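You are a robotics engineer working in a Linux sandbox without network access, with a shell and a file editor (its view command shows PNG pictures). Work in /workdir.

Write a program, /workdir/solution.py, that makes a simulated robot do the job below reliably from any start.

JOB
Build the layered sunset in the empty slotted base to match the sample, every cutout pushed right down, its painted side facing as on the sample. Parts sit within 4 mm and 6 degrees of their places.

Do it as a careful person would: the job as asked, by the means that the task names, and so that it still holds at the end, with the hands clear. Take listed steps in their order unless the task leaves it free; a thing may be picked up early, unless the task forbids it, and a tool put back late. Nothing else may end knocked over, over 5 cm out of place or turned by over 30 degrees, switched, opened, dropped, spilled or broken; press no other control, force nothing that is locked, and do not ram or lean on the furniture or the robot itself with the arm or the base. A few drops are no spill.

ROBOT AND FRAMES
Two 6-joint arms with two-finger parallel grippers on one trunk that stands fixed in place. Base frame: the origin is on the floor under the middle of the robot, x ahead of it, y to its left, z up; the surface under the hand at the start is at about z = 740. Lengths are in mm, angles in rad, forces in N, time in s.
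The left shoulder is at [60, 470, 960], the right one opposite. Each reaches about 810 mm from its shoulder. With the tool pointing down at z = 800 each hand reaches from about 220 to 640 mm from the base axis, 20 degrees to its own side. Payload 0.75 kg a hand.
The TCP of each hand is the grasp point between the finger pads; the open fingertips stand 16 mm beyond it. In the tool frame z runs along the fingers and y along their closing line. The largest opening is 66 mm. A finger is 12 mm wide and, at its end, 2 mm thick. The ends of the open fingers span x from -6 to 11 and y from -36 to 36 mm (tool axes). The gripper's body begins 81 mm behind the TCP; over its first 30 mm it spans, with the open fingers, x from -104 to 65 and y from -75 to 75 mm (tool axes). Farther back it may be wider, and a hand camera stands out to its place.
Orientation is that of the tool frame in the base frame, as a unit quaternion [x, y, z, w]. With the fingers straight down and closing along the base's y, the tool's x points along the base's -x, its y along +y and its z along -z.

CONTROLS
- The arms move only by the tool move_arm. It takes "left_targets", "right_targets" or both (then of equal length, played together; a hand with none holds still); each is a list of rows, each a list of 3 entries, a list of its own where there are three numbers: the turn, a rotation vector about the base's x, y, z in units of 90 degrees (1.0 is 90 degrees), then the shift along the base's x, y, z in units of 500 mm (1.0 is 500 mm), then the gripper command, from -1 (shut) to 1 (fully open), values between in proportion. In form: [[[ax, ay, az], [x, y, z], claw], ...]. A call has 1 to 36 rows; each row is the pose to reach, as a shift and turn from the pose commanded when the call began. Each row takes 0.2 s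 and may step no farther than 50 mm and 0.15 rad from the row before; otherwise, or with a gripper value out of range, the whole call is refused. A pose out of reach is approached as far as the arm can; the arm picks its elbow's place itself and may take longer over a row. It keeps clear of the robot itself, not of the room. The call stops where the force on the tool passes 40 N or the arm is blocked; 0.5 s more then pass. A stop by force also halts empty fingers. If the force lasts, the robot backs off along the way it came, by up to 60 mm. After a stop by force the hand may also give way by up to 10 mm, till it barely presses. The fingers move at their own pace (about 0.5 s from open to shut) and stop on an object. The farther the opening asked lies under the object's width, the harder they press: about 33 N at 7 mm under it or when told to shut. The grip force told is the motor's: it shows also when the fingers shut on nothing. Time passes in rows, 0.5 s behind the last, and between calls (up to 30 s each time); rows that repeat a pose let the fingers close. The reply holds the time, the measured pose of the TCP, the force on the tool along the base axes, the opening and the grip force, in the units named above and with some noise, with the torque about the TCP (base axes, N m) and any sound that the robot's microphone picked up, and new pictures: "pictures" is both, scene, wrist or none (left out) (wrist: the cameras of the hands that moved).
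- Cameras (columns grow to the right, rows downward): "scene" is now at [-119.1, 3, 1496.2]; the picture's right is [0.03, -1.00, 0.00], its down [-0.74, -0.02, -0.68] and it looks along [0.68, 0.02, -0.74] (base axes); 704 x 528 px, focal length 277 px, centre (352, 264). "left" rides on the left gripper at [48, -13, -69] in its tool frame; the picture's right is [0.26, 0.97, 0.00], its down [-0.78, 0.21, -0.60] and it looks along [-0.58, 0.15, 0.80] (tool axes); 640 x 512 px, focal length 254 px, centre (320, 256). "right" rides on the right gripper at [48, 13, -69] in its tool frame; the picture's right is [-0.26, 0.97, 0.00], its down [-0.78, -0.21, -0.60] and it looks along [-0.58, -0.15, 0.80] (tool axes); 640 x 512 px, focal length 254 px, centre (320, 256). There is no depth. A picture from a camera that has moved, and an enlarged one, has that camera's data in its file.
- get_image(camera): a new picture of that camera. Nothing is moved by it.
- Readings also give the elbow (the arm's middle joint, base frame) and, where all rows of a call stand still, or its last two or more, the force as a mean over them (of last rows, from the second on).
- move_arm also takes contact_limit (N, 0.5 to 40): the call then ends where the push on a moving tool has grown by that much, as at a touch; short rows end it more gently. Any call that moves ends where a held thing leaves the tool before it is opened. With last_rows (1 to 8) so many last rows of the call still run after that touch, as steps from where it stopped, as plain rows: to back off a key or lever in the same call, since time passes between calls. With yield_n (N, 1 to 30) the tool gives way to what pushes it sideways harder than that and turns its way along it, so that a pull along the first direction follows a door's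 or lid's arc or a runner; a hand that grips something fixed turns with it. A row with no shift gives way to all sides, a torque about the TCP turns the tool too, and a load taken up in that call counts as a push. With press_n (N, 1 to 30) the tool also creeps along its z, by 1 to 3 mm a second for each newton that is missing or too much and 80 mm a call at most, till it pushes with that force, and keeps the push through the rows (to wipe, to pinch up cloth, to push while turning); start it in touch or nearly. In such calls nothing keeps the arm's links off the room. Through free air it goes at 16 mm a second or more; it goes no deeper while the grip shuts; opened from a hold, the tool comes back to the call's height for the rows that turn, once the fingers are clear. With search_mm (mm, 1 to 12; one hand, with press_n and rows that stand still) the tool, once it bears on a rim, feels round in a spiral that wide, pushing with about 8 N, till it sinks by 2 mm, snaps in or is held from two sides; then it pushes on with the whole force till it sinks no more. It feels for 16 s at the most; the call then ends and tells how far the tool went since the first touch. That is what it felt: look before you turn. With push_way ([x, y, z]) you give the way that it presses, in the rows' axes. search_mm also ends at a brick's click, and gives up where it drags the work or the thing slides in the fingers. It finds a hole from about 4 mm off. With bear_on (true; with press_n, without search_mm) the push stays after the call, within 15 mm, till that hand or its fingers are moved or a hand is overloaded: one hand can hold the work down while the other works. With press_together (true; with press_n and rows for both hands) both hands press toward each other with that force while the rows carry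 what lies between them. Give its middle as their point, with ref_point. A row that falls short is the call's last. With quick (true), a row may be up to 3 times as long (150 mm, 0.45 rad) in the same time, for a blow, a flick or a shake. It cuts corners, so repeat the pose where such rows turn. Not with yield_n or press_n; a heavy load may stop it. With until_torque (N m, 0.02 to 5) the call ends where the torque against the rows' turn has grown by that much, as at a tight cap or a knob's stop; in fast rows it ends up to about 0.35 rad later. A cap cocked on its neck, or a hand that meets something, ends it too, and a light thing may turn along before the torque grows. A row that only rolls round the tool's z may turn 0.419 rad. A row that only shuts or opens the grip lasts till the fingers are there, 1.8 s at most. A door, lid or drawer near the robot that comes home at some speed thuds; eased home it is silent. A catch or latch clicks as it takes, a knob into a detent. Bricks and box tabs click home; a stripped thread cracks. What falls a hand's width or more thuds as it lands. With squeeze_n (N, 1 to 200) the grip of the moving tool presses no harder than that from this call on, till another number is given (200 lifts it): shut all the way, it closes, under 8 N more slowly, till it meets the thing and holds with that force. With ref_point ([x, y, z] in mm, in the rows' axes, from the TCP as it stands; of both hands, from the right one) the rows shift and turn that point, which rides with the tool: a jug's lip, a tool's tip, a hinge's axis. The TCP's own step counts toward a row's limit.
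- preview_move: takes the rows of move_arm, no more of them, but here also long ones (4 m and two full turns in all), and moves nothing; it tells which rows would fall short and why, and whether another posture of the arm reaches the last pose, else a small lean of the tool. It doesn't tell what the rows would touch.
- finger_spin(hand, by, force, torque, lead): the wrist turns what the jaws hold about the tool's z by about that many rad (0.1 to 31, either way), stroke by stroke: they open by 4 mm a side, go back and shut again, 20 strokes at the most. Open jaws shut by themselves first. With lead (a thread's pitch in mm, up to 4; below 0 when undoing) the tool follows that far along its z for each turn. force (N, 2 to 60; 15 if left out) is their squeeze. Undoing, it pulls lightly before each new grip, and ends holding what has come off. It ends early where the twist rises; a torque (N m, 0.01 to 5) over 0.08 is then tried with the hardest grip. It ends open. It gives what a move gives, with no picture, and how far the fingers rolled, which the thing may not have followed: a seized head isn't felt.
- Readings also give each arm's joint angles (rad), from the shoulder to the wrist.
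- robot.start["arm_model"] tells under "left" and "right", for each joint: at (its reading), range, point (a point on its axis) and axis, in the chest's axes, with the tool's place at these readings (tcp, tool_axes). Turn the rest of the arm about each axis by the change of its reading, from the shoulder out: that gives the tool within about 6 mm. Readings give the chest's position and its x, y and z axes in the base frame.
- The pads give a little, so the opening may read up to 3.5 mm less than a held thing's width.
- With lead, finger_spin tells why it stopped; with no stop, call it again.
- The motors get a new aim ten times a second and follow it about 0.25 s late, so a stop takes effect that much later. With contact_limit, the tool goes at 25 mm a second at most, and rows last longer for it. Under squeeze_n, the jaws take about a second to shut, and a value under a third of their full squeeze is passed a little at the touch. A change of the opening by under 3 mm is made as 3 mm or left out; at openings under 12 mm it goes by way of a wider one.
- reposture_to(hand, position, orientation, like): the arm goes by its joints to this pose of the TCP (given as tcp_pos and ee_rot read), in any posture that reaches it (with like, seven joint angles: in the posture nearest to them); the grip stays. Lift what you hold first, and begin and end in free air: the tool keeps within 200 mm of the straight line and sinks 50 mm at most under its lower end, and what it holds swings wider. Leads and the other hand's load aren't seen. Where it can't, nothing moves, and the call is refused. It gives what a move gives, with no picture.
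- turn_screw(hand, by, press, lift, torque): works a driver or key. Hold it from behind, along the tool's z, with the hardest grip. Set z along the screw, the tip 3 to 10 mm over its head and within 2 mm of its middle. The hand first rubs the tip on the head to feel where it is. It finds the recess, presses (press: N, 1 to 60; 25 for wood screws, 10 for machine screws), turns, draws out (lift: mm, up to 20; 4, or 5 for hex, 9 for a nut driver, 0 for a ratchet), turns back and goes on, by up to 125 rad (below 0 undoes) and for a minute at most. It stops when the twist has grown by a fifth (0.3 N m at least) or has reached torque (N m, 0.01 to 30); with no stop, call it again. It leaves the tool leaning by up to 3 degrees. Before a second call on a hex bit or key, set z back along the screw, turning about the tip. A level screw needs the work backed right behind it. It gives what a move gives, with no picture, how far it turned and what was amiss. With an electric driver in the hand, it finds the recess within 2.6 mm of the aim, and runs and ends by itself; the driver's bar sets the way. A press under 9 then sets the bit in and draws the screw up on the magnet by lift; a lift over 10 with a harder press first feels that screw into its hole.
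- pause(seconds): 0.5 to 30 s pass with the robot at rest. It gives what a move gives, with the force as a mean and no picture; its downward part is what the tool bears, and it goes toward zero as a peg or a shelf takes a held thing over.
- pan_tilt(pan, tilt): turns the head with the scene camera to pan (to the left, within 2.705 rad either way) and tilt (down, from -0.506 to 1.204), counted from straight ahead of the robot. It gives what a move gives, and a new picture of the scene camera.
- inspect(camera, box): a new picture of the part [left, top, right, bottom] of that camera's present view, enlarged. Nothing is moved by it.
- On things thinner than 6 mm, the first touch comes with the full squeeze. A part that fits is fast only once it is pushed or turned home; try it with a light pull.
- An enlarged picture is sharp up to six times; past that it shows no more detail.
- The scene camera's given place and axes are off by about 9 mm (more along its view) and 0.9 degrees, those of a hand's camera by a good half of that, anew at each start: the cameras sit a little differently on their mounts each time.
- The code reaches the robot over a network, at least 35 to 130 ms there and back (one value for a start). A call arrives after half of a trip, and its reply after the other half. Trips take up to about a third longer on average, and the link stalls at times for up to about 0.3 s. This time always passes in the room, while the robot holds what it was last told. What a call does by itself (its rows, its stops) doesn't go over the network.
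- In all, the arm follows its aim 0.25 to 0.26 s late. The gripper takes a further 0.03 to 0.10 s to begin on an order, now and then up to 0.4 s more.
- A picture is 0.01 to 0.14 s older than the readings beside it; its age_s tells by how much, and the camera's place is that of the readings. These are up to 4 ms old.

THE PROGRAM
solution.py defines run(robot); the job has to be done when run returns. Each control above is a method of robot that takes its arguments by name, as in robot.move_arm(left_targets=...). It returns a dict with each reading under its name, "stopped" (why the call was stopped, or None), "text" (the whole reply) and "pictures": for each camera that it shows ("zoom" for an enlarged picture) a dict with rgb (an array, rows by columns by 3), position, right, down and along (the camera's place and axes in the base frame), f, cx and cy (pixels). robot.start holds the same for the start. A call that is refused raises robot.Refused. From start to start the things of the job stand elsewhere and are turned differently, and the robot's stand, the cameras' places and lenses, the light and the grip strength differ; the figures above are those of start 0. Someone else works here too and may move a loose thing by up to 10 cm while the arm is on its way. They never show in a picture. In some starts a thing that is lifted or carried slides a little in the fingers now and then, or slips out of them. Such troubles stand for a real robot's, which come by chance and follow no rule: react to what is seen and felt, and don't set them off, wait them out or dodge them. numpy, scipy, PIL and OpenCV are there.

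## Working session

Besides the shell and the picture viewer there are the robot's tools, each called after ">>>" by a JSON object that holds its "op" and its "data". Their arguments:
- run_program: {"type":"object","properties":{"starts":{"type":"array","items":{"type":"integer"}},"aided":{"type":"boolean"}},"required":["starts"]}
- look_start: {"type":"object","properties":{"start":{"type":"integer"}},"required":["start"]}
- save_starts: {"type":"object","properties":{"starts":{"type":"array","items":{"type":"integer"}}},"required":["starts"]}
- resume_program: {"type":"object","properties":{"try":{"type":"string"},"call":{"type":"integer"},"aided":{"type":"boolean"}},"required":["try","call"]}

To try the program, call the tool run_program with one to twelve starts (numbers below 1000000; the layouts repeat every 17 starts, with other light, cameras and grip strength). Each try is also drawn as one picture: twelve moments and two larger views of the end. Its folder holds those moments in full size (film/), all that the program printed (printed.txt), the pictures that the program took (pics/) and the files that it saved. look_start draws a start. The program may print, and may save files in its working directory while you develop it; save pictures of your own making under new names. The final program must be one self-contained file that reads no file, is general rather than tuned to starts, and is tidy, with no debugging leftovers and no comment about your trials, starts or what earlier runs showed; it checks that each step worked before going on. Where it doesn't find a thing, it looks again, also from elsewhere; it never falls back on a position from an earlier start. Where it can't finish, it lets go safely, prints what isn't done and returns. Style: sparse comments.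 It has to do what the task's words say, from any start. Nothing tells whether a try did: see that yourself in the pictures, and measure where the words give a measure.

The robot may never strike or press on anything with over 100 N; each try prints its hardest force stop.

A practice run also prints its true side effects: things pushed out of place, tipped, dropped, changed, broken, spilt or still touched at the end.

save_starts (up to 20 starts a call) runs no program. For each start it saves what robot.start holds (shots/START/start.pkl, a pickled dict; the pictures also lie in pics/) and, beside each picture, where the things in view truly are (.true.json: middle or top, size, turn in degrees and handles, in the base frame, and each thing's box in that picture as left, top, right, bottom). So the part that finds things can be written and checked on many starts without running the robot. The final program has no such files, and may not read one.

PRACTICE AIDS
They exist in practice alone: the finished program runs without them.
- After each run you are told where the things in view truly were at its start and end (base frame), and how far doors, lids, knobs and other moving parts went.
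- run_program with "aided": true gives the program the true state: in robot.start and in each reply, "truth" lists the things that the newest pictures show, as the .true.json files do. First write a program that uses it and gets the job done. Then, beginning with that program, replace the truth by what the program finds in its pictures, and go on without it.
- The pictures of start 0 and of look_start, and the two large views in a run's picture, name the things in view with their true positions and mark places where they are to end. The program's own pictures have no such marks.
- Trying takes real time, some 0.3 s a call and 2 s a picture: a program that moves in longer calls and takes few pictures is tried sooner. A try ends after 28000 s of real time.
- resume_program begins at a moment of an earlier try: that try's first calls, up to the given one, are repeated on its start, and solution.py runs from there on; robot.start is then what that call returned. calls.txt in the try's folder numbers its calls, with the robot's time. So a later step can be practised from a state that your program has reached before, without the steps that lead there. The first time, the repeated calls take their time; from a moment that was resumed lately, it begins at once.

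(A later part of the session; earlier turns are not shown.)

>>> {"op": "run_program", "data": {"starts": [3], "aided": true}}

```text
start 3: the program ran to its end; ended at 5 s after 5 calls; force stops 0; side effects: none; picture: runs/003_start3/film.png
truly, at the start (base frame, mm): slotted base middle [376.0, -63.0, 752.0], turned -167.0 degrees; sky panel middle [432.0, 195.0, 828.0], turned -113.0 degrees; lighthouse cutout middle [418.0, 304.0, 793.0], turned -113.0 degrees; cloud cutout middle [385.0, 226.0, 804.0], turned -113.0 degrees; tall pine cutout middle [348.0, 138.0, 791.0], turned -113.0 degrees; hill cutout middle [352.0, 289.0, 773.0], turned -113.0 degrees; short pine cutout middle [300.0, 164.0, 779.0], turned -113.0 degrees; mountain cutout middle [456.0, -336.0, 788.0], turned -94.0 degrees; sun cutout middle [407.0, -242.0, 804.0], turned -94.0 degrees; sailboat cutout middle [401.0, -332.0, 788.0], turned -94.0 degrees; cloud cutout middle [395.0, -422.0, 804.0], turned -94.0 degrees; wave cutout middle [346.0, -328.0, 763.0], turned -94.0 degrees; drying block middle [381.0, 217.0, 750.0], turned -113.0 degrees; drying block middle [401.0, -332.0, 750.0], turned -94.0 degrees; glued sunset sample middle [706.0, -57.0, 862.0], turned -84.0 degrees
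truly, at the end (base frame, mm): slotted base middle [376.0, -63.0, 752.0], turned -167.0 degrees; sky panel middle [432.0, 195.0, 828.0], turned -113.0 degrees; lighthouse cutout middle [418.0, 304.0, 793.0], turned -113.0 degrees; cloud cutout middle [385.0, 226.0, 804.0], turned -113.0 degrees; tall pine cutout middle [348.0, 138.0, 791.0], turned -113.0 degrees; hill cutout middle [352.0, 289.0, 773.0], turned -113.0 degrees; short pine cutout middle [300.0, 164.0, 779.0], turned -113.0 degrees; mountain cutout middle [456.0, -336.0, 788.0], turned -94.0 degrees; sun cutout middle [407.0, -242.0, 804.0], turned -94.0 degrees; sailboat cutout middle [401.0, -332.0, 788.0], turned -94.0 degrees; cloud cutout middle [395.0, -422.0, 804.0], turned -94.0 degrees; wave cutout middle [346.0, -328.0, 763.0], turned -94.0 degrees; drying block middle [401.0, -332.0, 750.0], turned -94.0 degrees; drying block middle [381.0, 217.0, 750.0], turned -113.0 degrees
01,  3.000e-04, -6.602e-01]), 'along': array([ 6.602e-01, -2.000e-04, -7.511e-01]), 'f': 1794.0, 'cx': -305.1, 'cy': 70.4, 'age_s': 0.027, 'rgb': (528, 704, 3)}
5.87 times; it has an f, cx and cy of its own
{'position': array([-120.4,    0. , 1494.3]), 'right': array([-4.e-04, -1.e+00,  0.e+00]), 'down': array([-7.511e-01,  3.000e-04, -6.602e-01]), 'along': array([ 6.602e-01, -2.000e-04, -7.511e-01]), 'f': 1794.0, 'cx': 792.0, 'cy': 35.2, 'age_s': 0.037, 'rgb': (528, 704, 3)}
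[{'name': 'slotted base', 'centre': [376.0, -63.0, 752.0], 'size': [260.0, 146.0, 24.0], 'yaw': -167.0, 'tilt': 0, 'foot_top_z': [740.0, 764.0]}, {'name': 'sky panel', 'centre': [432.0, 195.0, 828.0], 'size': [240.0, 6.0, 164.0], 'yaw': -113.0, 'tilt': 0, 'foot_top_z': [746.0, 910.0]}, {'name': 'lighthouse cutout', 'centre': [418.0, 304.0, 793.0], 'size': [44.0, 6.0, 95.0], 'yaw': -113.0, 'tilt': 0, 'foot_top_z': [746.0, 841.0]}, {'name': 'cloud cutout', 'centre': [385.0, 226.0, 804.0], 'size': [52.0, 6.0, 116.0], 'yaw': -113.0, 'tilt': 0, 'foot_top_z': [746.0, 862.0]}, {'name': 'tall pine cutout', 'centre': [348.0, 138.0, 791.0], 'size': [44.0, 6.0, 90.0], 'yaw': -113.0, 'tilt': 0, 'foot_top_z': [746.0, 836.0]}, {'name': 'hill cutout', 'centre': [352.0, 289.0, 773.0], 'size': [108.0, 6.0, 54.0], 'yaw': -113.0, 'tilt': 0, 'foot_top_z': [746.0, 800.0]}, {'name': 'short pine cutout', 'centre': [300.0, 164.0, 779.0], 'size': [34.0, 6.0, 66.0], 'yaw': -113.0, 'tilt': 0, 'foot_top_z': [746.0, 812.0]}, {'name': 'mountain cutout', 'centre': [456.0, -336.0, 788.0], 'size': [236.0, 6.0, 84.0], 'yaw': -94.0, 'tilt': 0, 'foot_top_z': [746.0, 830.0]}, {'name': 'sun cutout', 'centre': [407.0, -242.0, 804.0], 'size': [54.0, 6.0, 117.0], 'yaw': -94.0, 'tilt': 0, 'foot_top_z': [746.0, 863.0]}, {'name': 'sailboat cutout', 'centre': [401.0, -332.0, 788.0], 'size': [50.0, 6.0, 84.0], 'yaw': -94.0, 'tilt': 0, 'foot_top_z': [746.0, 830.0]}, {'name': 'cloud cutout', 'centre': [395.0, -422.0, 804.0], 'size': [52.0, 6.0, 116.0], 'yaw': -94.0, 'tilt': 0, 'foot_top_z': [746.0, 862.0]}, {'name': 'wave cutout', 'centre': [346.0, -328.0, 763.0], 'size': [136.0, 6.0, 35.0], 'yaw': -94.0, 'tilt': 0, 'foot_top_z': [746.0, 781.0]}, {'name': 'drying block', 'centre': [401.0, -332.0, 750.0], 'size': [260.0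, 150.0, 20.0], 'yaw': -94.0, 'tilt': 0, 'foot_top_z': [740.0, 760.0]}, {'name': 'drying block', 'centre': [381.0, 217.0, 750.0], 'size': [260.0, 150.0, 20.0], 'yaw': -113.0, 'tilt': 0, 'foot_top_z': [740.0, 760.0]}]
```

```bash
cd /workdir; ls -R runs/003_start3; cat runs/003_start3/printed.txt | cut -c1-400 | head -90; cat runs/003_start3/calls.txt
```

```text
runs/003_start3:
calls.txt
film
film.png
pics
printed.txt
solution.py

runs/003_start3/film:
00_0s.png
01_0s.png
02_0s.png
03_5s.png
04_5s.png
05_5s.png
06_5s.png
07_5s.png
08_5s.png
09_5s.png
10_5s.png
11_5s.png

runs/003_start3/pics:
000_left.json
000_left.png
000_right.json
000_right.png
000_scene.json
000_scene.png
002_scene.json
002_scene.png
003_zoom.json
003_zoom.png
004_zoom.json
004_zoom.png
005_zoom.json
005_zoom.png
dict_keys(['stopped', 'text', 'clock', 'left_tcp_pos', 'left_ee_rot', 'left_force', 'left_ft_torque', 'left_gripper_width', 'left_grip_force', 'left_joint angles', 'left_elbow', 'right_tcp_pos', 'right_ee_rot', 'right_force', 'right_ft_torque', 'right_gripper_width', 'right_grip_force', 'right_joint angles', 'right_elbow', 'chest position', 'chest axes', 'head pan, tilt', 'truth', 'pictures', 'arm
[{'name': 'slotted base', 'centre': [376.0, -63.0, 752.0], 'size': [260.0, 146.0, 24.0], 'yaw': -167.0, 'tilt': 0, 'foot_top_z': [740.0, 764.0]}, {'name': 'sky panel', 'centre': [432.0, 195.0, 828.0], 'size': [240.0, 6.0, 164.0], 'yaw': -113.0, 'tilt': 0, 'foot_top_z': [746.0, 910.0]}, {'name': 'lighthouse cutout', 'centre': [418.0, 304.0, 793.0], 'size': [44.0, 6.0, 95.0], 'yaw': -113.0, 'tilt': 
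clock: 3.4
left_tcp_pos: [253.6, 446.4, 1103.8]
left_ee_rot: [0.002, 1.0, -0.001, -0.009]
left_force: [1.3, -1.4, -0.1]
left_ft_torque: [-0.04, -0.02, 0.07]
left_gripper_width: 65.9
left_grip_force: 0.1
left_joint angles: [0.117, -0.517, 0.0, 1.909, 0.003, 1.768, 0.113]
left_elbow: [-35.8, 481.0, 1250.0]
right_tcp_pos: [251.4, -447.4, 1105.8]
right_ee_rot: [-0.002, 1.0, 0.0, -0.003]
right_force: [2.4, 0.6, 2.4]
right_ft_torque: [0.0, -0.04, -0.08]
right_gripper_width: 65.9
right_grip_force: 0.1
right_joint angles: [0.119, -0.531, 0.0, 1.913, 0.0, 1.766, 0.113]
right_elbow: [-39.9, -481.9, 1249.0]
left joints allow a turn about the tool's z of: [3.142, -2.967]
right joints allow a turn about the tool's z of: [2.967, -3.142]
chest position: [0.0, -0.0, 960.1]
chest axes: [[1.0, 0.0, 0.0], [0.0, 1.0, 0.0], [0.0, 0.0, 1.0]]
head pan, tilt: [-0.072, 1.114]
clock: 4.7
left_tcp_pos: [252.9, 446.9, 1104.3]
left_ee_rot: [0.003, 1.0, -0.001, -0.01]
left_force: [1.0, -0.7, -0.9]
left_ft_torque: [0.02, -0.07, 0.05]
left_gripper_width: 65.9
left_grip_force: 0.1
left_joint angles: [0.115, -0.518, 0.0, 1.909, 0.003, 1.772, 0.112]
left_elbow: [-35.8, 481.0, 1250.0]
right_tcp_pos: [251.0, -447.5, 1105.7]
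right_ee_rot: [-0.003, 1.0, 0.0, -0.004]
right_force: [2.4, 1.5, 0.8]
right_ft_torque: [0.04, -0.07, -0.05]
right_gripper_width: 65.9
right_grip_force: 0.1
right_joint angles: [0.119, -0.532, 0.0, 1.913, 0.0, 1.768, 0.112]
right_elbow: [-39.9, -481.9, 1249.0]
chest position: [0.0, -0.0, 960.1]
chest axes: [[1.0, 0.0, 0.0], [0.0, 1.0, 0.0], [0.0, 0.0, 1.0]]
head pan, tilt: [0.0, 0.85]
dict_keys(['stopped', 'text', 'clock', 'left_tcp_pos', 'left_ee_rot', 'left_force', 'left_ft_torque', 'left_gripper_width', 'left_grip_force', 'left_joint angles', 'left_elbow', 'right_tcp_pos', 'right_ee_rot', 'right_force', 'right_ft_torque', 'right_gripper_width', 'right_grip_force', 'right_joint angles', 'right_elbow', 'chest position', 'chest axes', 'head pan, tilt', 'truth', 'pictures'])
5.87 times; it has an f, cx and cy of its own
{'position': array([-120.4,    0. , 1494.3]), 'right': array([-4.e-04, -1.e+00,  0.e+00]), 'down': array([-7.511e-01,  3.000e-04, -6.601e-01]), 'along': array([ 6.601e-01, -2.000e-04, -7.511e-01]), 'f': 1794.0, 'cx': 228.8, 'cy': 29.3, 'age_s': 0.05, 'rgb': (528, 704, 3)}
5.87 times; it has an f, cx and cy of its own
{'position': array([-120.4,    0. , 1494.3]), 'right': array([-4.e-04, -1.e+00,  0.e+00]), 'down': array([-7.511e-01,  3.000e-04, -6.602e-01]), 'along': array([ 6.602e-01, -2.000e-04, -7.511e-01]), 'f': 1794.0, 'cx': -305.1, 'cy': 70.4, 'age_s': 0.027, 'rgb': (528, 704, 3)}
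5.87 times; it has an f, cx and cy of its own
{'position': array([-120.4,    0. , 1494.3]), 'right': array([-4.e-04, -1.e+00,  0.e+00]), 'down': array([-7.511e-01,  3.000e-04, -6.602e-01]), 'along': array([ 6.602e-01, -2.000e-04, -7.511e-01]), 'f': 1794.0, 'cx': 792.0, 'cy': 35.2, 'age_s': 0.037, 'rgb': (528, 704, 3)}
[{'name': 'slotted base', 'centre': [376.0, -63.0, 752.0], 'size': [260.0, 146.0, 24.0], 'yaw': -167.0, 'tilt': 0, 'foot_top_z': [740.0, 764.0]}, {'name': 'sky panel', 'centre': [432.0, 195.0, 828.0], 'size': [240.0, 6.0, 164.0], 'yaw': -113.0, 'tilt': 0, 'foot_top_z': [746.0, 910.0]}, {'name': 'lighthouse cutout', 'centre': [418.0, 304.0, 793.0], 'size': [44.0, 6.0, 95.0], 'yaw': -113.0, 'tilt': 
1 3.4 s move_arm
2 4.7 s pan_tilt
3 4.8 s inspect
4 4.9 s inspect
5 5.0 s inspect
```

View /workdir/runs/003_start3/film.png

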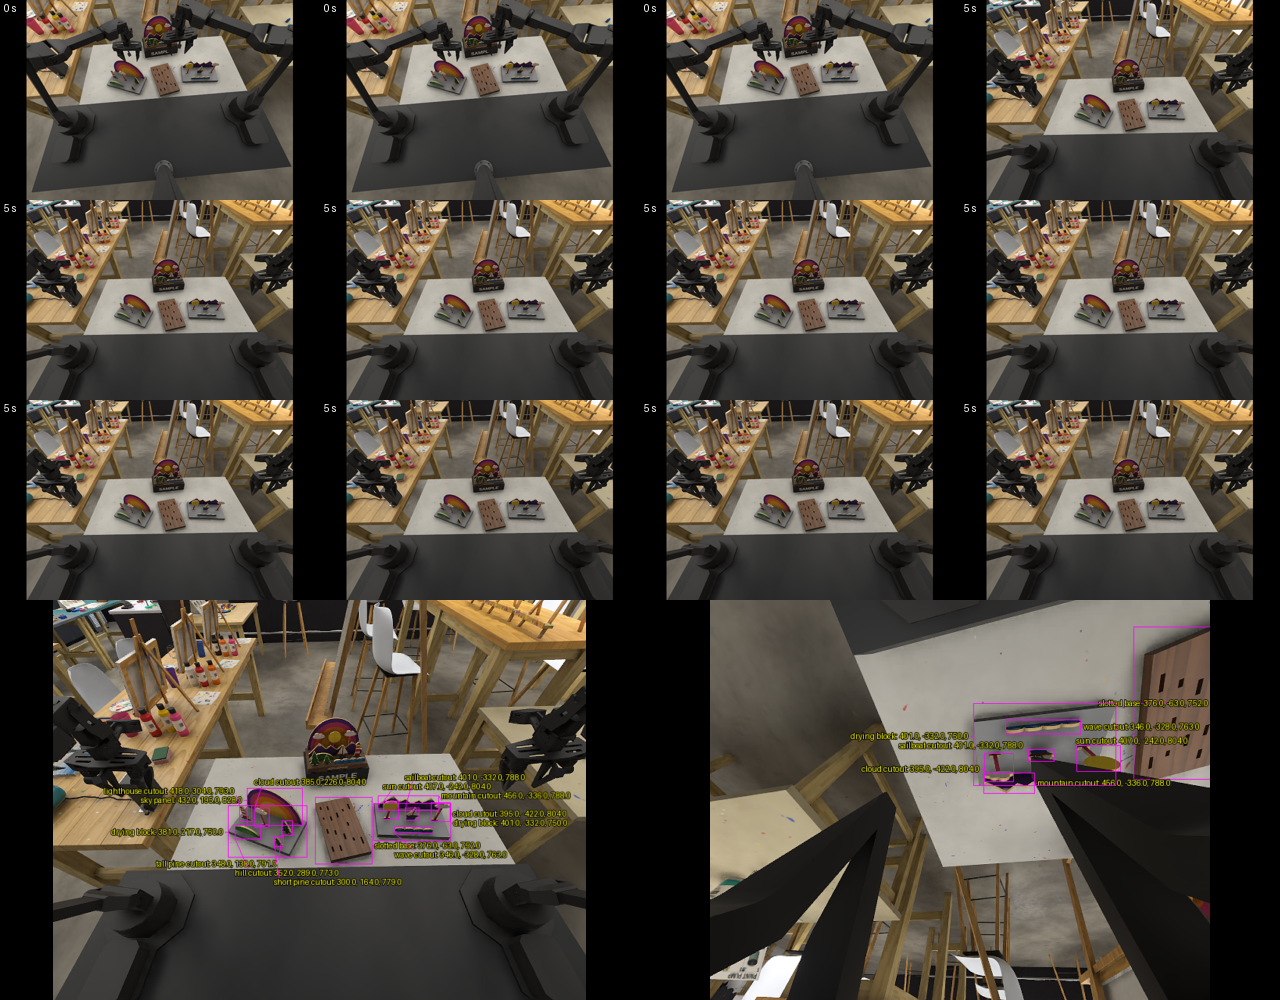

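View /workdir/runs/003_start3/pics/003_zoom.png

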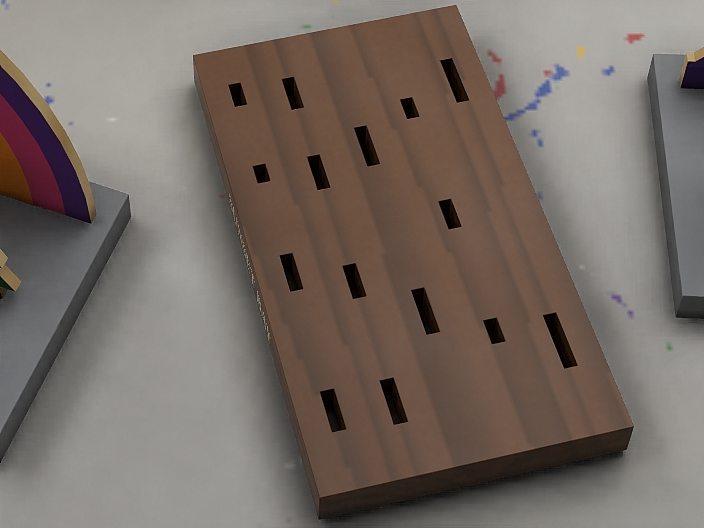

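View /workdir/runs/003_start3/pics/004_zoom.png

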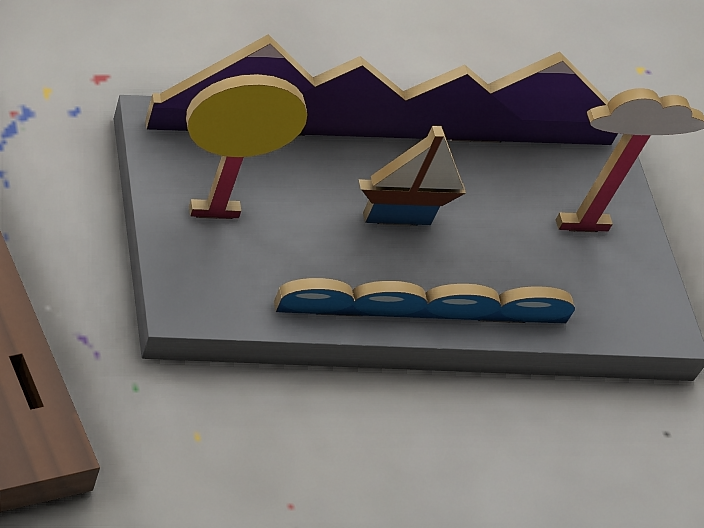

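View /workdir/runs/003_start3/pics/005_zoom.png

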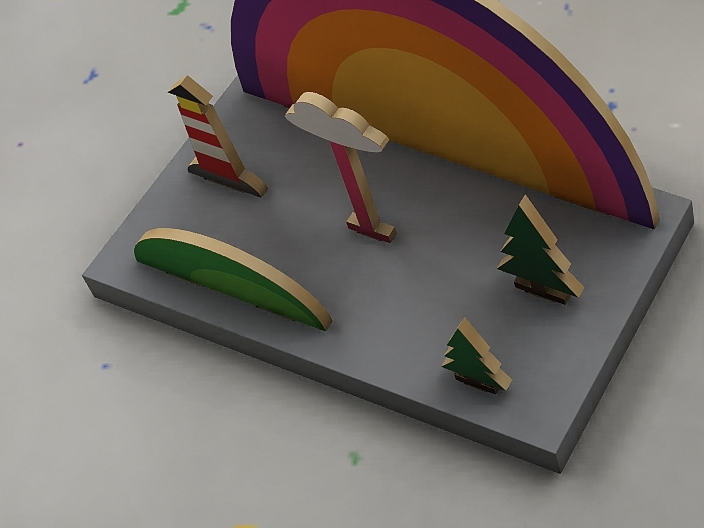

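```bash
cd /workdir; cat > solution.py <<'EOF'
import numpy as np, pickle
from PIL import Image
def run(robot):
    s=robot.start
    def rows(d,n,rot=(0,0,0)):
        return [[[r*(i+1)/n for r in rot],[x*(i+1)/n/500 for x in d],1] for i in range(n)]
    l=np.array([250,470,1120])-s['left_tcp_pos']
    r=np.array([250,-470,1120])-s['right_tcp_pos']
    o=robot.move_arm(left_targets=rows(l,14),right_targets=rows(r,14))
    o=robot.pan_tilt(pan=0,tilt=0.85)
    p=o['pictures']['scene']
    def proj(X):
        d=np.array(X)-p['position']
        return p['cx']+p['f']*d@p['right']/(d@p['along']),p['cy']+p['f']*d@p['down']/(d@p['along'])
    T=o['truth']
    for t in T:
        if t['name'] in('slotted base','drying block'):
            u,v=proj(t['centre'])
            z=robot.inspect(camera='scene',box=[int(u-70),int(v-60),int(u+70),int(v+45)])
    u,v=proj([690,40,850])
    z=robot.inspect(camera='scene',box=[int(u-80),int(v-60),int(u+80),int(v+60)])
    print(T)
EOF
```

```text
(no output)
```

>>> {"op": "run_program", "data": {"starts": [0,1,2,3,4,5,6,7,8,9,10,11], "aided": true}}

```text
start 0: the program ran to its end; ended at 5 s after 4 calls; force stops 0; side effects: none; picture: runs/004_start0/film.png
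truly, at the start (base frame, mm): slotted base middle [442.0, -63.0, 752.0], turned -15.0 degrees; sky panel middle [484.0, 275.0, 828.0], turned -96.0 degrees; lighthouse cutout middle [439.0, 375.0, 793.0], turned -96.0 degrees; cloud cutout middle [430.0, 291.0, 804.0], turned -96.0 degrees; tall pine cutout middle [420.0, 196.0, 791.0], turned -96.0 degrees; hill cutout middle [380.0, 341.0, 773.0], turned -96.0 degrees; short pine cutout middle [366.0, 207.0, 779.0], turned -96.0 degrees; mountain cutout middle [550.0, -345.0, 788.0], turned -87.0 degrees; sun cutout middle [490.0, -258.0, 804.0], turned -87.0 degrees; sailboat cutout middle [495.0, -348.0, 788.0], turned -87.0 degrees; cloud cutout middle [499.0, -437.0, 804.0], turned -87.0 degrees; wave cutout middle [440.0, -350.0, 763.0], turned -87.0 degrees; drying block middle [429.0, 281.0, 750.0], turned -96.0 degrees; drying block middle [495.0, -348.0, 750.0], turned -87.0 degrees
truly, at the end (base frame, mm): slotted base middle [442.0, -63.0, 752.0], turned -15.0 degrees; sky panel middle [484.0, 275.0, 828.0], turned -96.0 degrees; lighthouse cutout middle [439.0, 375.0, 793.0], turned -96.0 degrees; cloud cutout middle [430.0, 291.0, 804.0], turned -96.0 degrees; tall pine cutout middle [420.0, 196.0, 791.0], turned -96.0 degrees; hill cutout middle [380.0, 341.0, 773.0], turned -96.0 degrees; short pine cutout middle [366.0, 207.0, 779.0], turned -96.0 degrees; mountain cutout middle [550.0, -345.0, 788.0], turned -87.0 degrees; sun cutout middle [490.0, -258.0, 804.0], turned -87.0 degrees; sailboat cutout middle [495.0, -348.0, 788.0], turned -87.0 degrees; cloud cutout middle [499.0, -437.0, 804.0], turned -87.0 degrees; wave cutout middle [440.0, -350.0, 763.0], turned -87.0 degrees
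[{'name': 'slotted base', 'centre': [442.0, -63.0, 752.0], 'size': [260.0, 146.0, 24.0], 'yaw': -15.0, 'tilt': 0, 'foot_top_z': [740.0, 764.0]}, {'name': 'sky panel', 'centre': [484.0, 275.0, 828.0], 'size': [240.0, 6.0, 164.0], 'yaw': -96.0, 'tilt': 0, 'foot_top_z': [746.0, 910.0]}, {'name': 'lighthouse cutout', 'centre': [439.0, 375.0, 793.0], 'size': [44.0, 6.0, 95.0], 'yaw': -96.0, 'tilt': 0, 'foot_top_z': [746.0, 841.0]}, {'name': 'cloud cutout', 'centre': [430.0, 291.0, 804.0], 'size': [52.0, 6.0, 116.0], 'yaw': -96.0, 'tilt': 0, 'foot_top_z': [746.0, 862.0]}, {'name': 'tall pine cutout', 'centre': [420.0, 196.0, 791.0], 'size': [44.0, 6.0, 90.0], 'yaw': -96.0, 'tilt': 0, 'foot_top_z': [746.0, 836.0]}, {'name': 'hill cutout', 'centre': [380.0, 341.0, 773.0], 'size': [108.0, 6.0, 54.0], 'yaw': -96.0, 'tilt': 0, 'foot_top_z': [746.0, 800.0]}, {'name': 'short pine cutout', 'centre': [366.0, 207.0, 779.0], 'size': [34.0, 6.0, 66.0], 'yaw': -96.0, 'tilt': 0, 'foot_top_z': [746.0, 812.0]}, {'name': 'mountain cutout', 'centre': [550.0, -345.0, 788.0], 'size': [236.0, 6.0, 84.0], 'yaw': -87.0, 'tilt': 0, 'foot_top_z': [746.0, 830.0]}, {'name': 'sun cutout', 'centre': [490.0, -258.0, 804.0], 'size': [54.0, 6.0, 117.0], 'yaw': -87.0, 'tilt': 0, 'foot_top_z': [746.0, 863.0]}, {'name': 'sailboat cutout', 'centre': [495.0, -348.0, 788.0], 'size': [50.0, 6.0, 84.0], 'yaw': -87.0, 'tilt': 0, 'foot_top_z': [746.0, 830.0]}, {'name': 'cloud cutout', 'centre': [499.0, -437.0, 804.0], 'size': [52.0, 6.0, 116.0], 'yaw': -87.0, 'tilt': 0, 'foot_top_z': [746.0, 862.0]}, {'name': 'wave cutout', 'centre': [440.0, -350.0, 763.0], 'size': [136.0, 6.0, 35.0], 'yaw': -87.0, 'tilt': 0, 'foot_top_z': [746.0, 781.0]}]

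start 1: the program ran to its end; ended at 5 s after 5 calls; force stops 0; side effects: none; picture: runs/004_start1/film.png
truly, at the start (base frame, mm): slotted base middle [420.0, 88.0, 752.0], turned -95.0 degrees; sky panel middle [520.0, 398.0, 828.0], turned -94.0 degrees; lighthouse cutout middle [471.0, 496.0, 793.0], turned -94.0 degrees; cloud cutout middle [465.0, 411.0, 804.0], turned -94.0 degrees; tall pine cutout middle [459.0, 317.0, 791.0], turned -94.0 degrees; hill cutout middle [414.0, 460.0, 773.0], turned -94.0 degrees; short pine cutout middle [405.0, 325.0, 779.0], turned -94.0 degrees; mountain cutout middle [526.0, -243.0, 788.0], turned -108.0 degrees; sun cutout middle [501.0, -141.0, 804.0], turned -108.0 degrees; sailboat cutout middle [473.0, -227.0, 788.0], turned -108.0 degrees; cloud cutout middle [446.0, -312.0, 804.0], turned -108.0 degrees; wave cutout middle [421.0, -210.0, 763.0], turned -108.0 degrees; drying block middle [465.0, 401.0, 750.0], turned -94.0 degrees; drying block middle [473.0, -227.0, 750.0], turned -108.0 degrees
truly, at the end (base frame, mm): slotted base middle [420.0, 88.0, 752.0], turned -95.0 degrees; sky panel middle [520.0, 398.0, 828.0], turned -94.0 degrees; lighthouse cutout middle [471.0, 496.0, 793.0], turned -94.0 degrees; cloud cutout middle [465.0, 411.0, 804.0], turned -94.0 degrees; tall pine cutout middle [459.0, 317.0, 791.0], turned -94.0 degrees; hill cutout middle [414.0, 460.0, 773.0], turned -94.0 degrees; short pine cutout middle [405.0, 325.0, 779.0], turned -94.0 degrees; mountain cutout middle [526.0, -243.0, 788.0], turned -108.0 degrees; sun cutout middle [501.0, -141.0, 804.0], turned -108.0 degrees; sailboat cutout middle [473.0, -227.0, 788.0], turned -108.0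 degrees; cloud cutout middle [446.0, -312.0, 804.0], turned -108.0 degrees; wave cutout middle [421.0, -210.0, 763.0], turned -108.0 degrees; drying block middle [465.0, 401.0, 750.0], turned -94.0 degrees
[{'name': 'slotted base', 'centre': [420.0, 88.0, 752.0], 'size': [260.0, 146.0, 24.0], 'yaw': -95.0, 'tilt': 0, 'foot_top_z': [740.0, 764.0]}, {'name': 'sky panel', 'centre': [520.0, 398.0, 828.0], 'size': [240.0, 6.0, 164.0], 'yaw': -94.0, 'tilt': 0, 'foot_top_z': [746.0, 910.0]}, {'name': 'lighthouse cutout', 'centre': [471.0, 496.0, 793.0], 'size': [44.0, 6.0, 95.0], 'yaw': -94.0, 'tilt': 0, 'foot_top_z': [746.0, 841.0]}, {'name': 'cloud cutout', 'centre': [465.0, 411.0, 804.0], 'size': [52.0, 6.0, 116.0], 'yaw': -94.0, 'tilt': 0, 'foot_top_z': [746.0, 862.0]}, {'name': 'tall pine cutout', 'centre': [459.0, 317.0, 791.0], 'size': [44.0, 6.0, 90.0], 'yaw': -94.0, 'tilt': 0, 'foot_top_z': [746.0, 836.0]}, {'name': 'hill cutout', 'centre': [414.0, 460.0, 773.0], 'size': [108.0, 6.0, 54.0], 'yaw': -94.0, 'tilt': 0, 'foot_top_z': [746.0, 800.0]}, {'name': 'short pine cutout', 'centre': [405.0, 325.0, 779.0], 'size': [34.0, 6.0, 66.0], 'yaw': -94.0, 'tilt': 0, 'foot_top_z': [746.0, 812.0]}, {'name': 'mountain cutout', 'centre': [526.0, -243.0, 788.0], 'size': [236.0, 6.0, 84.0], 'yaw': -108.0, 'tilt': 0, 'foot_top_z': [746.0, 830.0]}, {'name': 'sun cutout', 'centre': [501.0, -141.0, 804.0], 'size': [54.0, 6.0, 117.0], 'yaw': -108.0, 'tilt': 0, 'foot_top_z': [746.0, 863.0]}, {'name': 'sailboat cutout', 'centre': [473.0, -227.0, 788.0], 'size': [50.0, 6.0, 84.0], 'yaw': -108.0, 'tilt': 0, 'foot_top_z': [746.0, 830.0]}, {'name': 'cloud cutout', 'centre': [446.0, -312.0, 804.0], 'size': [52.0, 6.0, 116.0], 'yaw': -108.0, 'tilt': 0, 'foot_top_z': [746.0, 862.0]}, {'name': 'wave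 cutout', 'centre': [421.0, -210.0, 763.0], 'size': [136.0, 6.0, 35.0], 'yaw': -108.0, 'tilt': 0, 'foot_top_z': [746.0, 781.0]}, {'name': 'drying block', 'centre': [465.0, 401.0, 750.0], 'size': [260.0, 150.0, 20.0], 'yaw': -94.0, 'tilt': 0, 'foot_top_z': [740.0, 760.0]}]

start 2: the program ran to its end; ended at 5 s after 5 calls; force stops 0; side effects: none; picture: runs/004_start2/film.png
truly, at the start (base frame, mm): slotted base middle [476.0, 75.0, 752.0], turned -32.0 degrees; sky panel middle [507.0, 371.0, 828.0], turned -114.0 degrees; lighthouse cutout middle [495.0, 480.0, 793.0], turned -114.0 degrees; cloud cutout middle [460.0, 402.0, 804.0], turned -114.0 degrees; tall pine cutout middle [422.0, 315.0, 791.0], turned -114.0 degrees; hill cutout middle [428.0, 466.0, 773.0], turned -114.0 degrees; short pine cutout middle [374.0, 342.0, 779.0], turned -114.0 degrees; mountain cutout middle [588.0, -276.0, 788.0], turned -75.0 degrees; sun cutout middle [512.0, -203.0, 804.0], turned -75.0 degrees; sailboat cutout middle [535.0, -290.0, 788.0], turned -75.0 degrees; cloud cutout middle [557.0, -377.0, 804.0], turned -75.0 degrees; wave cutout middle [481.0, -304.0, 763.0], turned -75.0 degrees; drying block middle [456.0, 393.0, 750.0], turned -114.0 degrees; drying block middle [535.0, -290.0, 750.0], turned -75.0 degrees
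truly, at the end (base frame, mm): slotted base middle [476.0, 75.0, 752.0], turned -32.0 degrees; sky panel middle [507.0, 371.0, 828.0], turned -114.0 degrees; lighthouse cutout middle [495.0, 480.0, 793.0], turned -114.0 degrees; cloud cutout middle [460.0, 402.0, 804.0], turned -114.0 degrees; tall pine cutout middle [422.0, 315.0, 791.0], turned -114.0 degrees; hill cutout middle [428.0, 466.0, 773.0], turned -114.0 degrees; short pine cutout middle [374.0, 342.0, 779.0], turned -114.0 degrees; mountain cutout middle [588.0, -276.0, 788.0], turned -75.0 degrees; sun cutout middle [512.0, -203.0, 804.0], turned -75.0 degrees; sailboat cutout middle [535.0, -290.0, 788.0], turned -75.0 degrees; cloud cutout middle [557.0, -377.0, 804.0], turned -75.0 degrees; wave cutout middle [481.0, -304.0, 763.0], turned -75.0 degrees; drying block middle [456.0, 393.0, 750.0], turned -114.0 degrees
[{'name': 'slotted base', 'centre': [476.0, 75.0, 752.0], 'size': [260.0, 146.0, 24.0], 'yaw': -32.0, 'tilt': 0, 'foot_top_z': [740.0, 764.0]}, {'name': 'sky panel', 'centre': [507.0, 371.0, 828.0], 'size': [240.0, 6.0, 164.0], 'yaw': -114.0, 'tilt': 0, 'foot_top_z': [746.0, 910.0]}, {'name': 'lighthouse cutout', 'centre': [495.0, 480.0, 793.0], 'size': [44.0, 6.0, 95.0], 'yaw': -114.0, 'tilt': 0, 'foot_top_z': [746.0, 841.0]}, {'name': 'cloud cutout', 'centre': [460.0, 402.0, 804.0], 'size': [52.0, 6.0, 116.0], 'yaw': -114.0, 'tilt': 0, 'foot_top_z': [746.0, 862.0]}, {'name': 'tall pine cutout', 'centre': [422.0, 315.0, 791.0], 'size': [44.0, 6.0, 90.0], 'yaw': -114.0, 'tilt': 0, 'foot_top_z': [746.0, 836.0]}, {'name': 'hill cutout', 'centre': [428.0, 466.0, 773.0], 'size': [108.0, 6.0, 54.0], 'yaw': -114.0, 'tilt': 0, 'foot_top_z': [746.0, 800.0]}, {'name': 'short pine cutout', 'centre':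 [374.0, 342.0, 779.0], 'size': [34.0, 6.0, 66.0], 'yaw': -114.0, 'tilt': 0, 'foot_top_z': [746.0, 812.0]}, {'name': 'mountain cutout', 'centre': [588.0, -276.0, 788.0], 'size': [236.0, 6.0, 84.0], 'yaw': -75.0, 'tilt': 0, 'foot_top_z': [746.0, 830.0]}, {'name': 'sun cutout', 'centre': [512.0, -203.0, 804.0], 'size': [54.0, 6.0, 117.0], 'yaw': -75.0, 'tilt': 0, 'foot_top_z': [746.0, 863.0]}, {'name': 'sailboat cutout', 'centre': [535.0, -290.0, 788.0], 'size': [50.0, 6.0, 84.0], 'yaw': -75.0, 'tilt': 0, 'foot_top_z': [746.0, 830.0]}, {'name': 'cloud cutout', 'centre': [557.0, -377.0, 804.0], 'size': [52.0, 6.0, 116.0], 'yaw': -75.0, 'tilt': 0, 'foot_top_z': [746.0, 862.0]}, {'name': 'wave cutout', 'centre': [481.0, -304.0, 763.0], 'size': [136.0, 6.0, 35.0], 'yaw': -75.0, 'tilt': 0, 'foot_top_z': [746.0, 781.0]}, {'name': 'drying block', 'centre': [456.0, 393.0, 750.0], 'size': [260.0, 150.0, 20.0], 'yaw': -114.0, 'tilt': 0, 'foot_top_z': [740.0, 760.0]}]

start 3: the program ran to its end; ended at 5 s after 5 calls; force stops 0; side effects: none; picture: runs/004_start3/film.png
truly, at the start (base frame, mm): slotted base middle [376.0, -63.0, 752.0], turned -167.0 degrees; sky panel middle [432.0, 195.0, 828.0], turned -113.0 degrees; lighthouse cutout middle [418.0, 304.0, 793.0], turned -113.0 degrees; cloud cutout middle [385.0, 226.0, 804.0], turned -113.0 degrees; tall pine cutout middle [348.0, 138.0, 791.0], turned -113.0 degrees; hill cutout middle [352.0, 289.0, 773.0], turned -113.0 degrees; short pine cutout middle [300.0, 164.0, 779.0], turned -113.0 degrees; mountain cutout middle [456.0, -336.0, 788.0], turned -94.0 degrees; sun cutout middle [407.0, -242.0, 804.0], turned -94.0 degrees; sailboat cutout middle [401.0, -332.0, 788.0], turned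 -94.0 degrees; cloud cutout middle [395.0, -422.0, 804.0], turned -94.0 degrees; wave cutout middle [346.0, -328.0, 763.0], turned -94.0 degrees; drying block middle [381.0, 217.0, 750.0], turned -113.0 degrees; drying block middle [401.0, -332.0, 750.0], turned -94.0 degrees; glued sunset sample middle [706.0, -57.0, 862.0], turned -84.0 degrees
truly, at the end (base frame, mm): slotted base middle [376.0, -63.0, 752.0], turned -167.0 degrees; sky panel middle [432.0, 195.0, 828.0], turned -113.0 degrees; lighthouse cutout middle [418.0, 304.0, 793.0], turned -113.0 degrees; cloud cutout middle [385.0, 226.0, 804.0], turned -113.0 degrees; tall pine cutout middle [348.0, 138.0, 791.0], turned -113.0 degrees; hill cutout middle [352.0, 289.0, 773.0], turned -113.0 degrees; short pine cutout middle [300.0, 164.0, 779.0], turned -113.0 degrees; mountain cutout middle [456.0, -336.0, 788.0], turned -94.0 degrees; sun cutout middle [407.0, -242.0, 804.0], turned -94.0 degrees; sailboat cutout middle [401.0, -332.0, 788.0], turned -94.0 degrees; cloud cutout middle [395.0, -422.0, 804.0], turned -94.0 degrees; wave cutout middle [346.0, -328.0, 763.0], turned -94.0 degrees; drying block middle [401.0, -332.0, 750.0], turned -94.0 degrees
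[{'name': 'slotted base', 'centre': [376.0, -63.0, 752.0], 'size': [260.0, 146.0, 24.0], 'yaw': -167.0, 'tilt': 0, 'foot_top_z': [740.0, 764.0]}, {'name': 'sky panel', 'centre': [432.0, 195.0, 828.0], 'size': [240.0, 6.0, 164.0], 'yaw': -113.0, 'tilt': 0, 'foot_top_z': [746.0, 910.0]}, {'name': 'lighthouse cutout', 'centre': [418.0, 304.0, 793.0], 'size': [44.0, 6.0, 95.0], 'yaw': -113.0, 'tilt': 0, 'foot_top_z': [746.0, 841.0]}, {'name': 'cloud cutout', 'centre': [385.0, 226.0, 804.0], 'size': [52.0, 6.0, 116.0], 'yaw': -113.0, 'tilt': 0, 'foot_top_z': [746.0, 862.0]}, {'name': 'tall pine cutout', 'centre': [348.0, 138.0, 791.0], 'size': [44.0, 6.0, 90.0], 'yaw': -113.0, 'tilt': 0, 'foot_top_z': [746.0, 836.0]}, {'name': 'hill cutout', 'centre': [352.0, 289.0, 773.0], 'size': [108.0, 6.0, 54.0], 'yaw': -113.0, 'tilt': 0, 'foot_top_z': [746.0, 800.0]}, {'name': 'short pine cutout', 'centre': [300.0, 164.0, 779.0], 'size': [34.0, 6.0, 66.0], 'yaw': -113.0, 'tilt': 0, 'foot_top_z': [746.0, 812.0]}, {'name': 'mountain cutout', 'centre': [456.0, -336.0, 788.0], 'size': [236.0, 6.0, 84.0], 'yaw': -94.0, 'tilt': 0, 'foot_top_z': [746.0, 830.0]}, {'name': 'sun cutout', 'centre': [407.0, -242.0, 804.0], 'size': [54.0, 6.0, 117.0], 'yaw': -94.0, 'tilt': 0, 'foot_top_z': [746.0, 863.0]}, {'name': 'sailboat cutout', 'centre': [401.0, -332.0, 788.0], 'size': [50.0, 6.0, 84.0], 'yaw': -94.0, 'tilt': 0, 'foot_top_z': [746.0, 830.0]}, {'name': 'cloud cutout', 'centre': [395.0, -422.0, 804.0], 'size': [52.0, 6.0, 116.0], 'yaw': -94.0, 'tilt': 0, 'foot_top_z': [746.0, 862.0]}, {'name': 'wave cutout', 'centre': [346.0, -328.0, 763.0], 'size': [136.0, 6.0, 35.0], 'yaw': -94.0, 'tilt': 0, 'foot_top_z': [746.0, 781.0]}, {'name': 'drying block', 'centre': [401.0, -332.0, 750.0], 'size': [260.0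, 150.0, 20.0], 'yaw': -94.0, 'tilt': 0, 'foot_top_z': [740.0, 760.0]}]

start 4: the program ran to its end; ended at 5 s after 4 calls; force stops 0; side effects: none; picture: runs/004_start4/film.png
truly, at the start (base frame, mm): slotted base middle [336.0, 46.0, 752.0], turned -179.0 degrees; sky panel middle [479.0, 273.0, 828.0], turned -107.0 degrees; lighthouse cutout middle [455.0, 381.0, 793.0], turned -107.0 degrees; cloud cutout middle [430.0, 299.0, 804.0], turned -107.0 degrees; tall pine cutout middle [401.0, 209.0, 791.0], turned -107.0 degrees; hill cutout middle [391.0, 359.0, 773.0], turned -107.0 degrees; short pine cutout middle [350.0, 230.0, 779.0], turned -107.0 degrees; mountain cutout middle [422.0, -211.0, 788.0], turned -73.0 degrees; sun cutout middle [343.0, -141.0, 804.0], turned -73.0 degrees; sailboat cutout middle [369.0, -227.0, 788.0], turned -73.0 degrees; cloud cutout middle [396.0, -313.0, 804.0], turned -73.0 degrees; wave cutout middle [317.0, -243.0, 763.0], turned -73.0 degrees; drying block middle [427.0, 290.0, 750.0], turned -107.0 degrees; drying block middle [369.0, -227.0, 750.0], turned -73.0 degrees; glued sunset sample middle [639.0, -31.0, 862.0], turned -92.0 degrees
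truly, at the end (base frame, mm): slotted base middle [336.0, 46.0, 752.0], turned -179.0 degrees; sky panel middle [479.0, 273.0, 828.0], turned -107.0 degrees; lighthouse cutout middle [455.0, 381.0, 793.0], turned -107.0 degrees; cloud cutout middle [430.0, 299.0, 804.0], turned -107.0 degrees; tall pine cutout middle [401.0, 209.0, 791.0], turned -107.0 degrees; hill cutout middle [391.0, 359.0, 773.0], turned -107.0 degrees; short pine cutout middle [350.0, 230.0, 779.0], turned -107.0 degrees; mountain cutout middle [422.0, -211.0, 788.0], turned -73.0 degrees; sun cutout middle [343.0, -141.0, 804.0], turned -73.0 degrees; sailboat cutout middle [369.0, -227.0, 788.0], turned -73.0 degrees; cloud cutout middle [396.0, -313.0, 804.0], turned -73.0 degrees; wave cutout middle [317.0, -243.0, 763.0], turned -73.0 degrees
[{'name': 'slotted base', 'centre': [336.0, 46.0, 752.0], 'size': [260.0, 146.0, 24.0], 'yaw': -179.0, 'tilt': 0, 'foot_top_z': [740.0, 764.0]}, {'name': 'sky panel', 'centre': [479.0, 273.0, 828.0], 'size': [240.0, 6.0, 164.0], 'yaw': -107.0, 'tilt': 0, 'foot_top_z': [746.0, 910.0]}, {'name': 'lighthouse cutout', 'centre': [455.0, 381.0, 793.0], 'size': [44.0, 6.0, 95.0], 'yaw': -107.0, 'tilt': 0, 'foot_top_z': [746.0, 841.0]}, {'name': 'cloud cutout', 'centre': [430.0, 299.0, 804.0], 'size': [52.0, 6.0, 116.0], 'yaw': -107.0, 'tilt': 0, 'foot_top_z': [746.0, 862.0]}, {'name': 'tall pine cutout', 'centre': [401.0, 209.0, 791.0], 'size': [44.0, 6.0, 90.0], 'yaw': -107.0, 'tilt': 0, 'foot_top_z': [746.0, 836.0]}, {'name': 'hill cutout', 'centre': [391.0, 359.0, 773.0], 'size': [108.0, 6.0, 54.0], 'yaw': -107.0, 'tilt': 0, 'foot_top_z': [746.0, 800.0]}, {'name': 'short pine cutout', 'centre': [350.0, 230.0, 779.0], 'size': [34.0, 6.0, 66.0], 'yaw': -107.0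, 'tilt': 0, 'foot_top_z': [746.0, 812.0]}, {'name': 'mountain cutout', 'centre': [422.0, -211.0, 788.0], 'size': [236.0, 6.0, 84.0], 'yaw': -73.0, 'tilt': 0, 'foot_top_z': [746.0, 830.0]}, {'name': 'sun cutout', 'centre': [343.0, -141.0, 804.0], 'size': [54.0, 6.0, 117.0], 'yaw': -73.0, 'tilt': 0, 'foot_top_z': [746.0, 863.0]}, {'name': 'sailboat cutout', 'centre': [369.0, -227.0, 788.0], 'size': [50.0, 6.0, 84.0], 'yaw': -73.0, 'tilt': 0, 'foot_top_z': [746.0, 830.0]}, {'name': 'cloud cutout', 'centre': [396.0, -313.0, 804.0], 'size': [52.0, 6.0, 116.0], 'yaw': -73.0, 'tilt': 0, 'foot_top_z': [746.0, 862.0]}, {'name': 'wave cutout', 'centre': [317.0, -243.0, 763.0], 'size': [136.0, 6.0, 35.0], 'yaw': -73.0, 'tilt': 0, 'foot_top_z': [746.0, 781.0]}]

start 5: the program ran to its end; ended at 5 s after 6 calls; force stops 0; side effects: none; picture: runs/004_start5/film.png
truly, at the start (base frame, mm): slotted base middle [516.0, 55.0, 752.0], turned -174.0 degrees; sky panel middle [490.0, 334.0, 828.0], turned -108.0 degrees; lighthouse cutout middle [467.0, 441.0, 793.0], turned -108.0 degrees; cloud cutout middle [441.0, 361.0, 804.0], turned -108.0 degrees; tall pine cutout middle [411.0, 270.0, 791.0], turned -108.0 degrees; hill cutout middle [402.0, 420.0, 773.0], turned -108.0 degrees; short pine cutout middle [361.0, 292.0, 779.0], turned -108.0 degrees; mountain cutout middle [437.0, -255.0, 788.0], turned -56.0 degrees; sun cutout middle [341.0, -211.0, 804.0], turned -56.0 degrees; sailboat cutout middle [391.0, -286.0, 788.0], turned -56.0 degrees; cloud cutout middle [442.0, -360.0, 804.0], turned -56.0 degrees; wave cutout middle [346.0, -317.0, 763.0], turned -56.0 degrees; drying block middle [438.0, 351.0, 750.0], turned -108.0 degrees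; drying block middle [391.0, -286.0, 750.0], turned -56.0 degrees
truly, at the end (base frame, mm): slotted base middle [516.0, 55.0, 752.0], turned -174.0 degrees; sky panel middle [490.0, 334.0, 828.0], turned -108.0 degrees; lighthouse cutout middle [467.0, 441.0, 793.0], turned -108.0 degrees; cloud cutout middle [441.0, 361.0, 804.0], turned -108.0 degrees; tall pine cutout middle [411.0, 270.0, 791.0], turned -108.0 degrees; hill cutout middle [402.0, 420.0, 773.0], turned -108.0 degrees; short pine cutout middle [361.0, 292.0, 779.0], turned -108.0 degrees; mountain cutout middle [437.0, -255.0, 788.0], turned -56.0 degrees; sun cutout middle [341.0, -211.0, 804.0], turned -56.0 degrees; sailboat cutout middle [391.0, -286.0, 788.0], turned -56.0 degrees; cloud cutout middle [442.0, -360.0, 804.0], turned -56.0 degrees; wave cutout middle [346.0, -317.0, 763.0], turned -56.0 degrees; drying block middle [438.0, 351.0, 750.0], turned -108.0 degrees; drying block middle [391.0, -286.0, 750.0], turned -56.0 degrees
[{'name': 'slotted base', 'centre': [516.0, 55.0, 752.0], 'size': [260.0, 146.0, 24.0], 'yaw': -174.0, 'tilt': 0, 'foot_top_z': [740.0, 764.0]}, {'name': 'sky panel', 'centre': [490.0, 334.0, 828.0], 'size': [240.0, 6.0, 164.0], 'yaw': -108.0, 'tilt': 0, 'foot_top_z': [746.0, 910.0]}, {'name': 'lighthouse cutout', 'centre': [467.0, 441.0, 793.0], 'size': [44.0, 6.0, 95.0], 'yaw': -108.0, 'tilt': 0, 'foot_top_z': [746.0, 841.0]}, {'name': 'cloud cutout', 'centre': [441.0, 361.0, 804.0], 'size': [52.0, 6.0, 116.0], 'yaw': -108.0, 'tilt': 0, 'foot_top_z': [746.0, 862.0]}, {'name': 'tall pine cutout', 'centre': [411.0, 270.0, 791.0], 'size': [44.0, 6.0, 90.0], 'yaw': -108.0, 'tilt': 0, 'foot_top_z': [746.0, 836.0]}, {'name': 'hill cutout', 'centre': [402.0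, 420.0, 773.0], 'size': [108.0, 6.0, 54.0], 'yaw': -108.0, 'tilt': 0, 'foot_top_z': [746.0, 800.0]}, {'name': 'short pine cutout', 'centre': [361.0, 292.0, 779.0], 'size': [34.0, 6.0, 66.0], 'yaw': -108.0, 'tilt': 0, 'foot_top_z': [746.0, 812.0]}, {'name': 'mountain cutout', 'centre': [437.0, -255.0, 788.0], 'size': [236.0, 6.0, 84.0], 'yaw': -56.0, 'tilt': 0, 'foot_top_z': [746.0, 830.0]}, {'name': 'sun cutout', 'centre': [341.0, -211.0, 804.0], 'size': [54.0, 6.0, 117.0], 'yaw': -56.0, 'tilt': 0, 'foot_top_z': [746.0, 863.0]}, {'name': 'sailboat cutout', 'centre': [391.0, -286.0, 788.0], 'size': [50.0, 6.0, 84.0], 'yaw': -56.0, 'tilt': 0, 'foot_top_z': [746.0, 830.0]}, {'name': 'cloud cutout', 'centre': [442.0, -360.0, 804.0], 'size': [52.0, 6.0, 116.0], 'yaw': -56.0, 'tilt': 0, 'foot_top_z': [746.0, 862.0]}, {'name': 'wave cutout', 'centre': [346.0, -317.0, 763.0], 'size': [136.0, 6.0, 35.0], 'yaw': -56.0, 'tilt': 0, 'foot_top_z': [746.0, 781.0]}, {'name': 'drying block', 'centre': [438.0, 351.0, 750.0], 'size': [260.0, 150.0, 20.0], 'yaw': -108.0, 'tilt': 0, 'foot_top_z': [740.0, 760.0]}, {'name': 'drying block', 'centre': [391.0, -286.0, 750.0], 'size': [260.0, 150.0, 20.0], 'yaw': -56.0, 'tilt': 0, 'foot_top_z': [740.0, 760.0]}]

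start 6: the program ran to its end; ended at 5 s after 4 calls; force stops 0; side effects: none; picture: runs/004_start6/film.png
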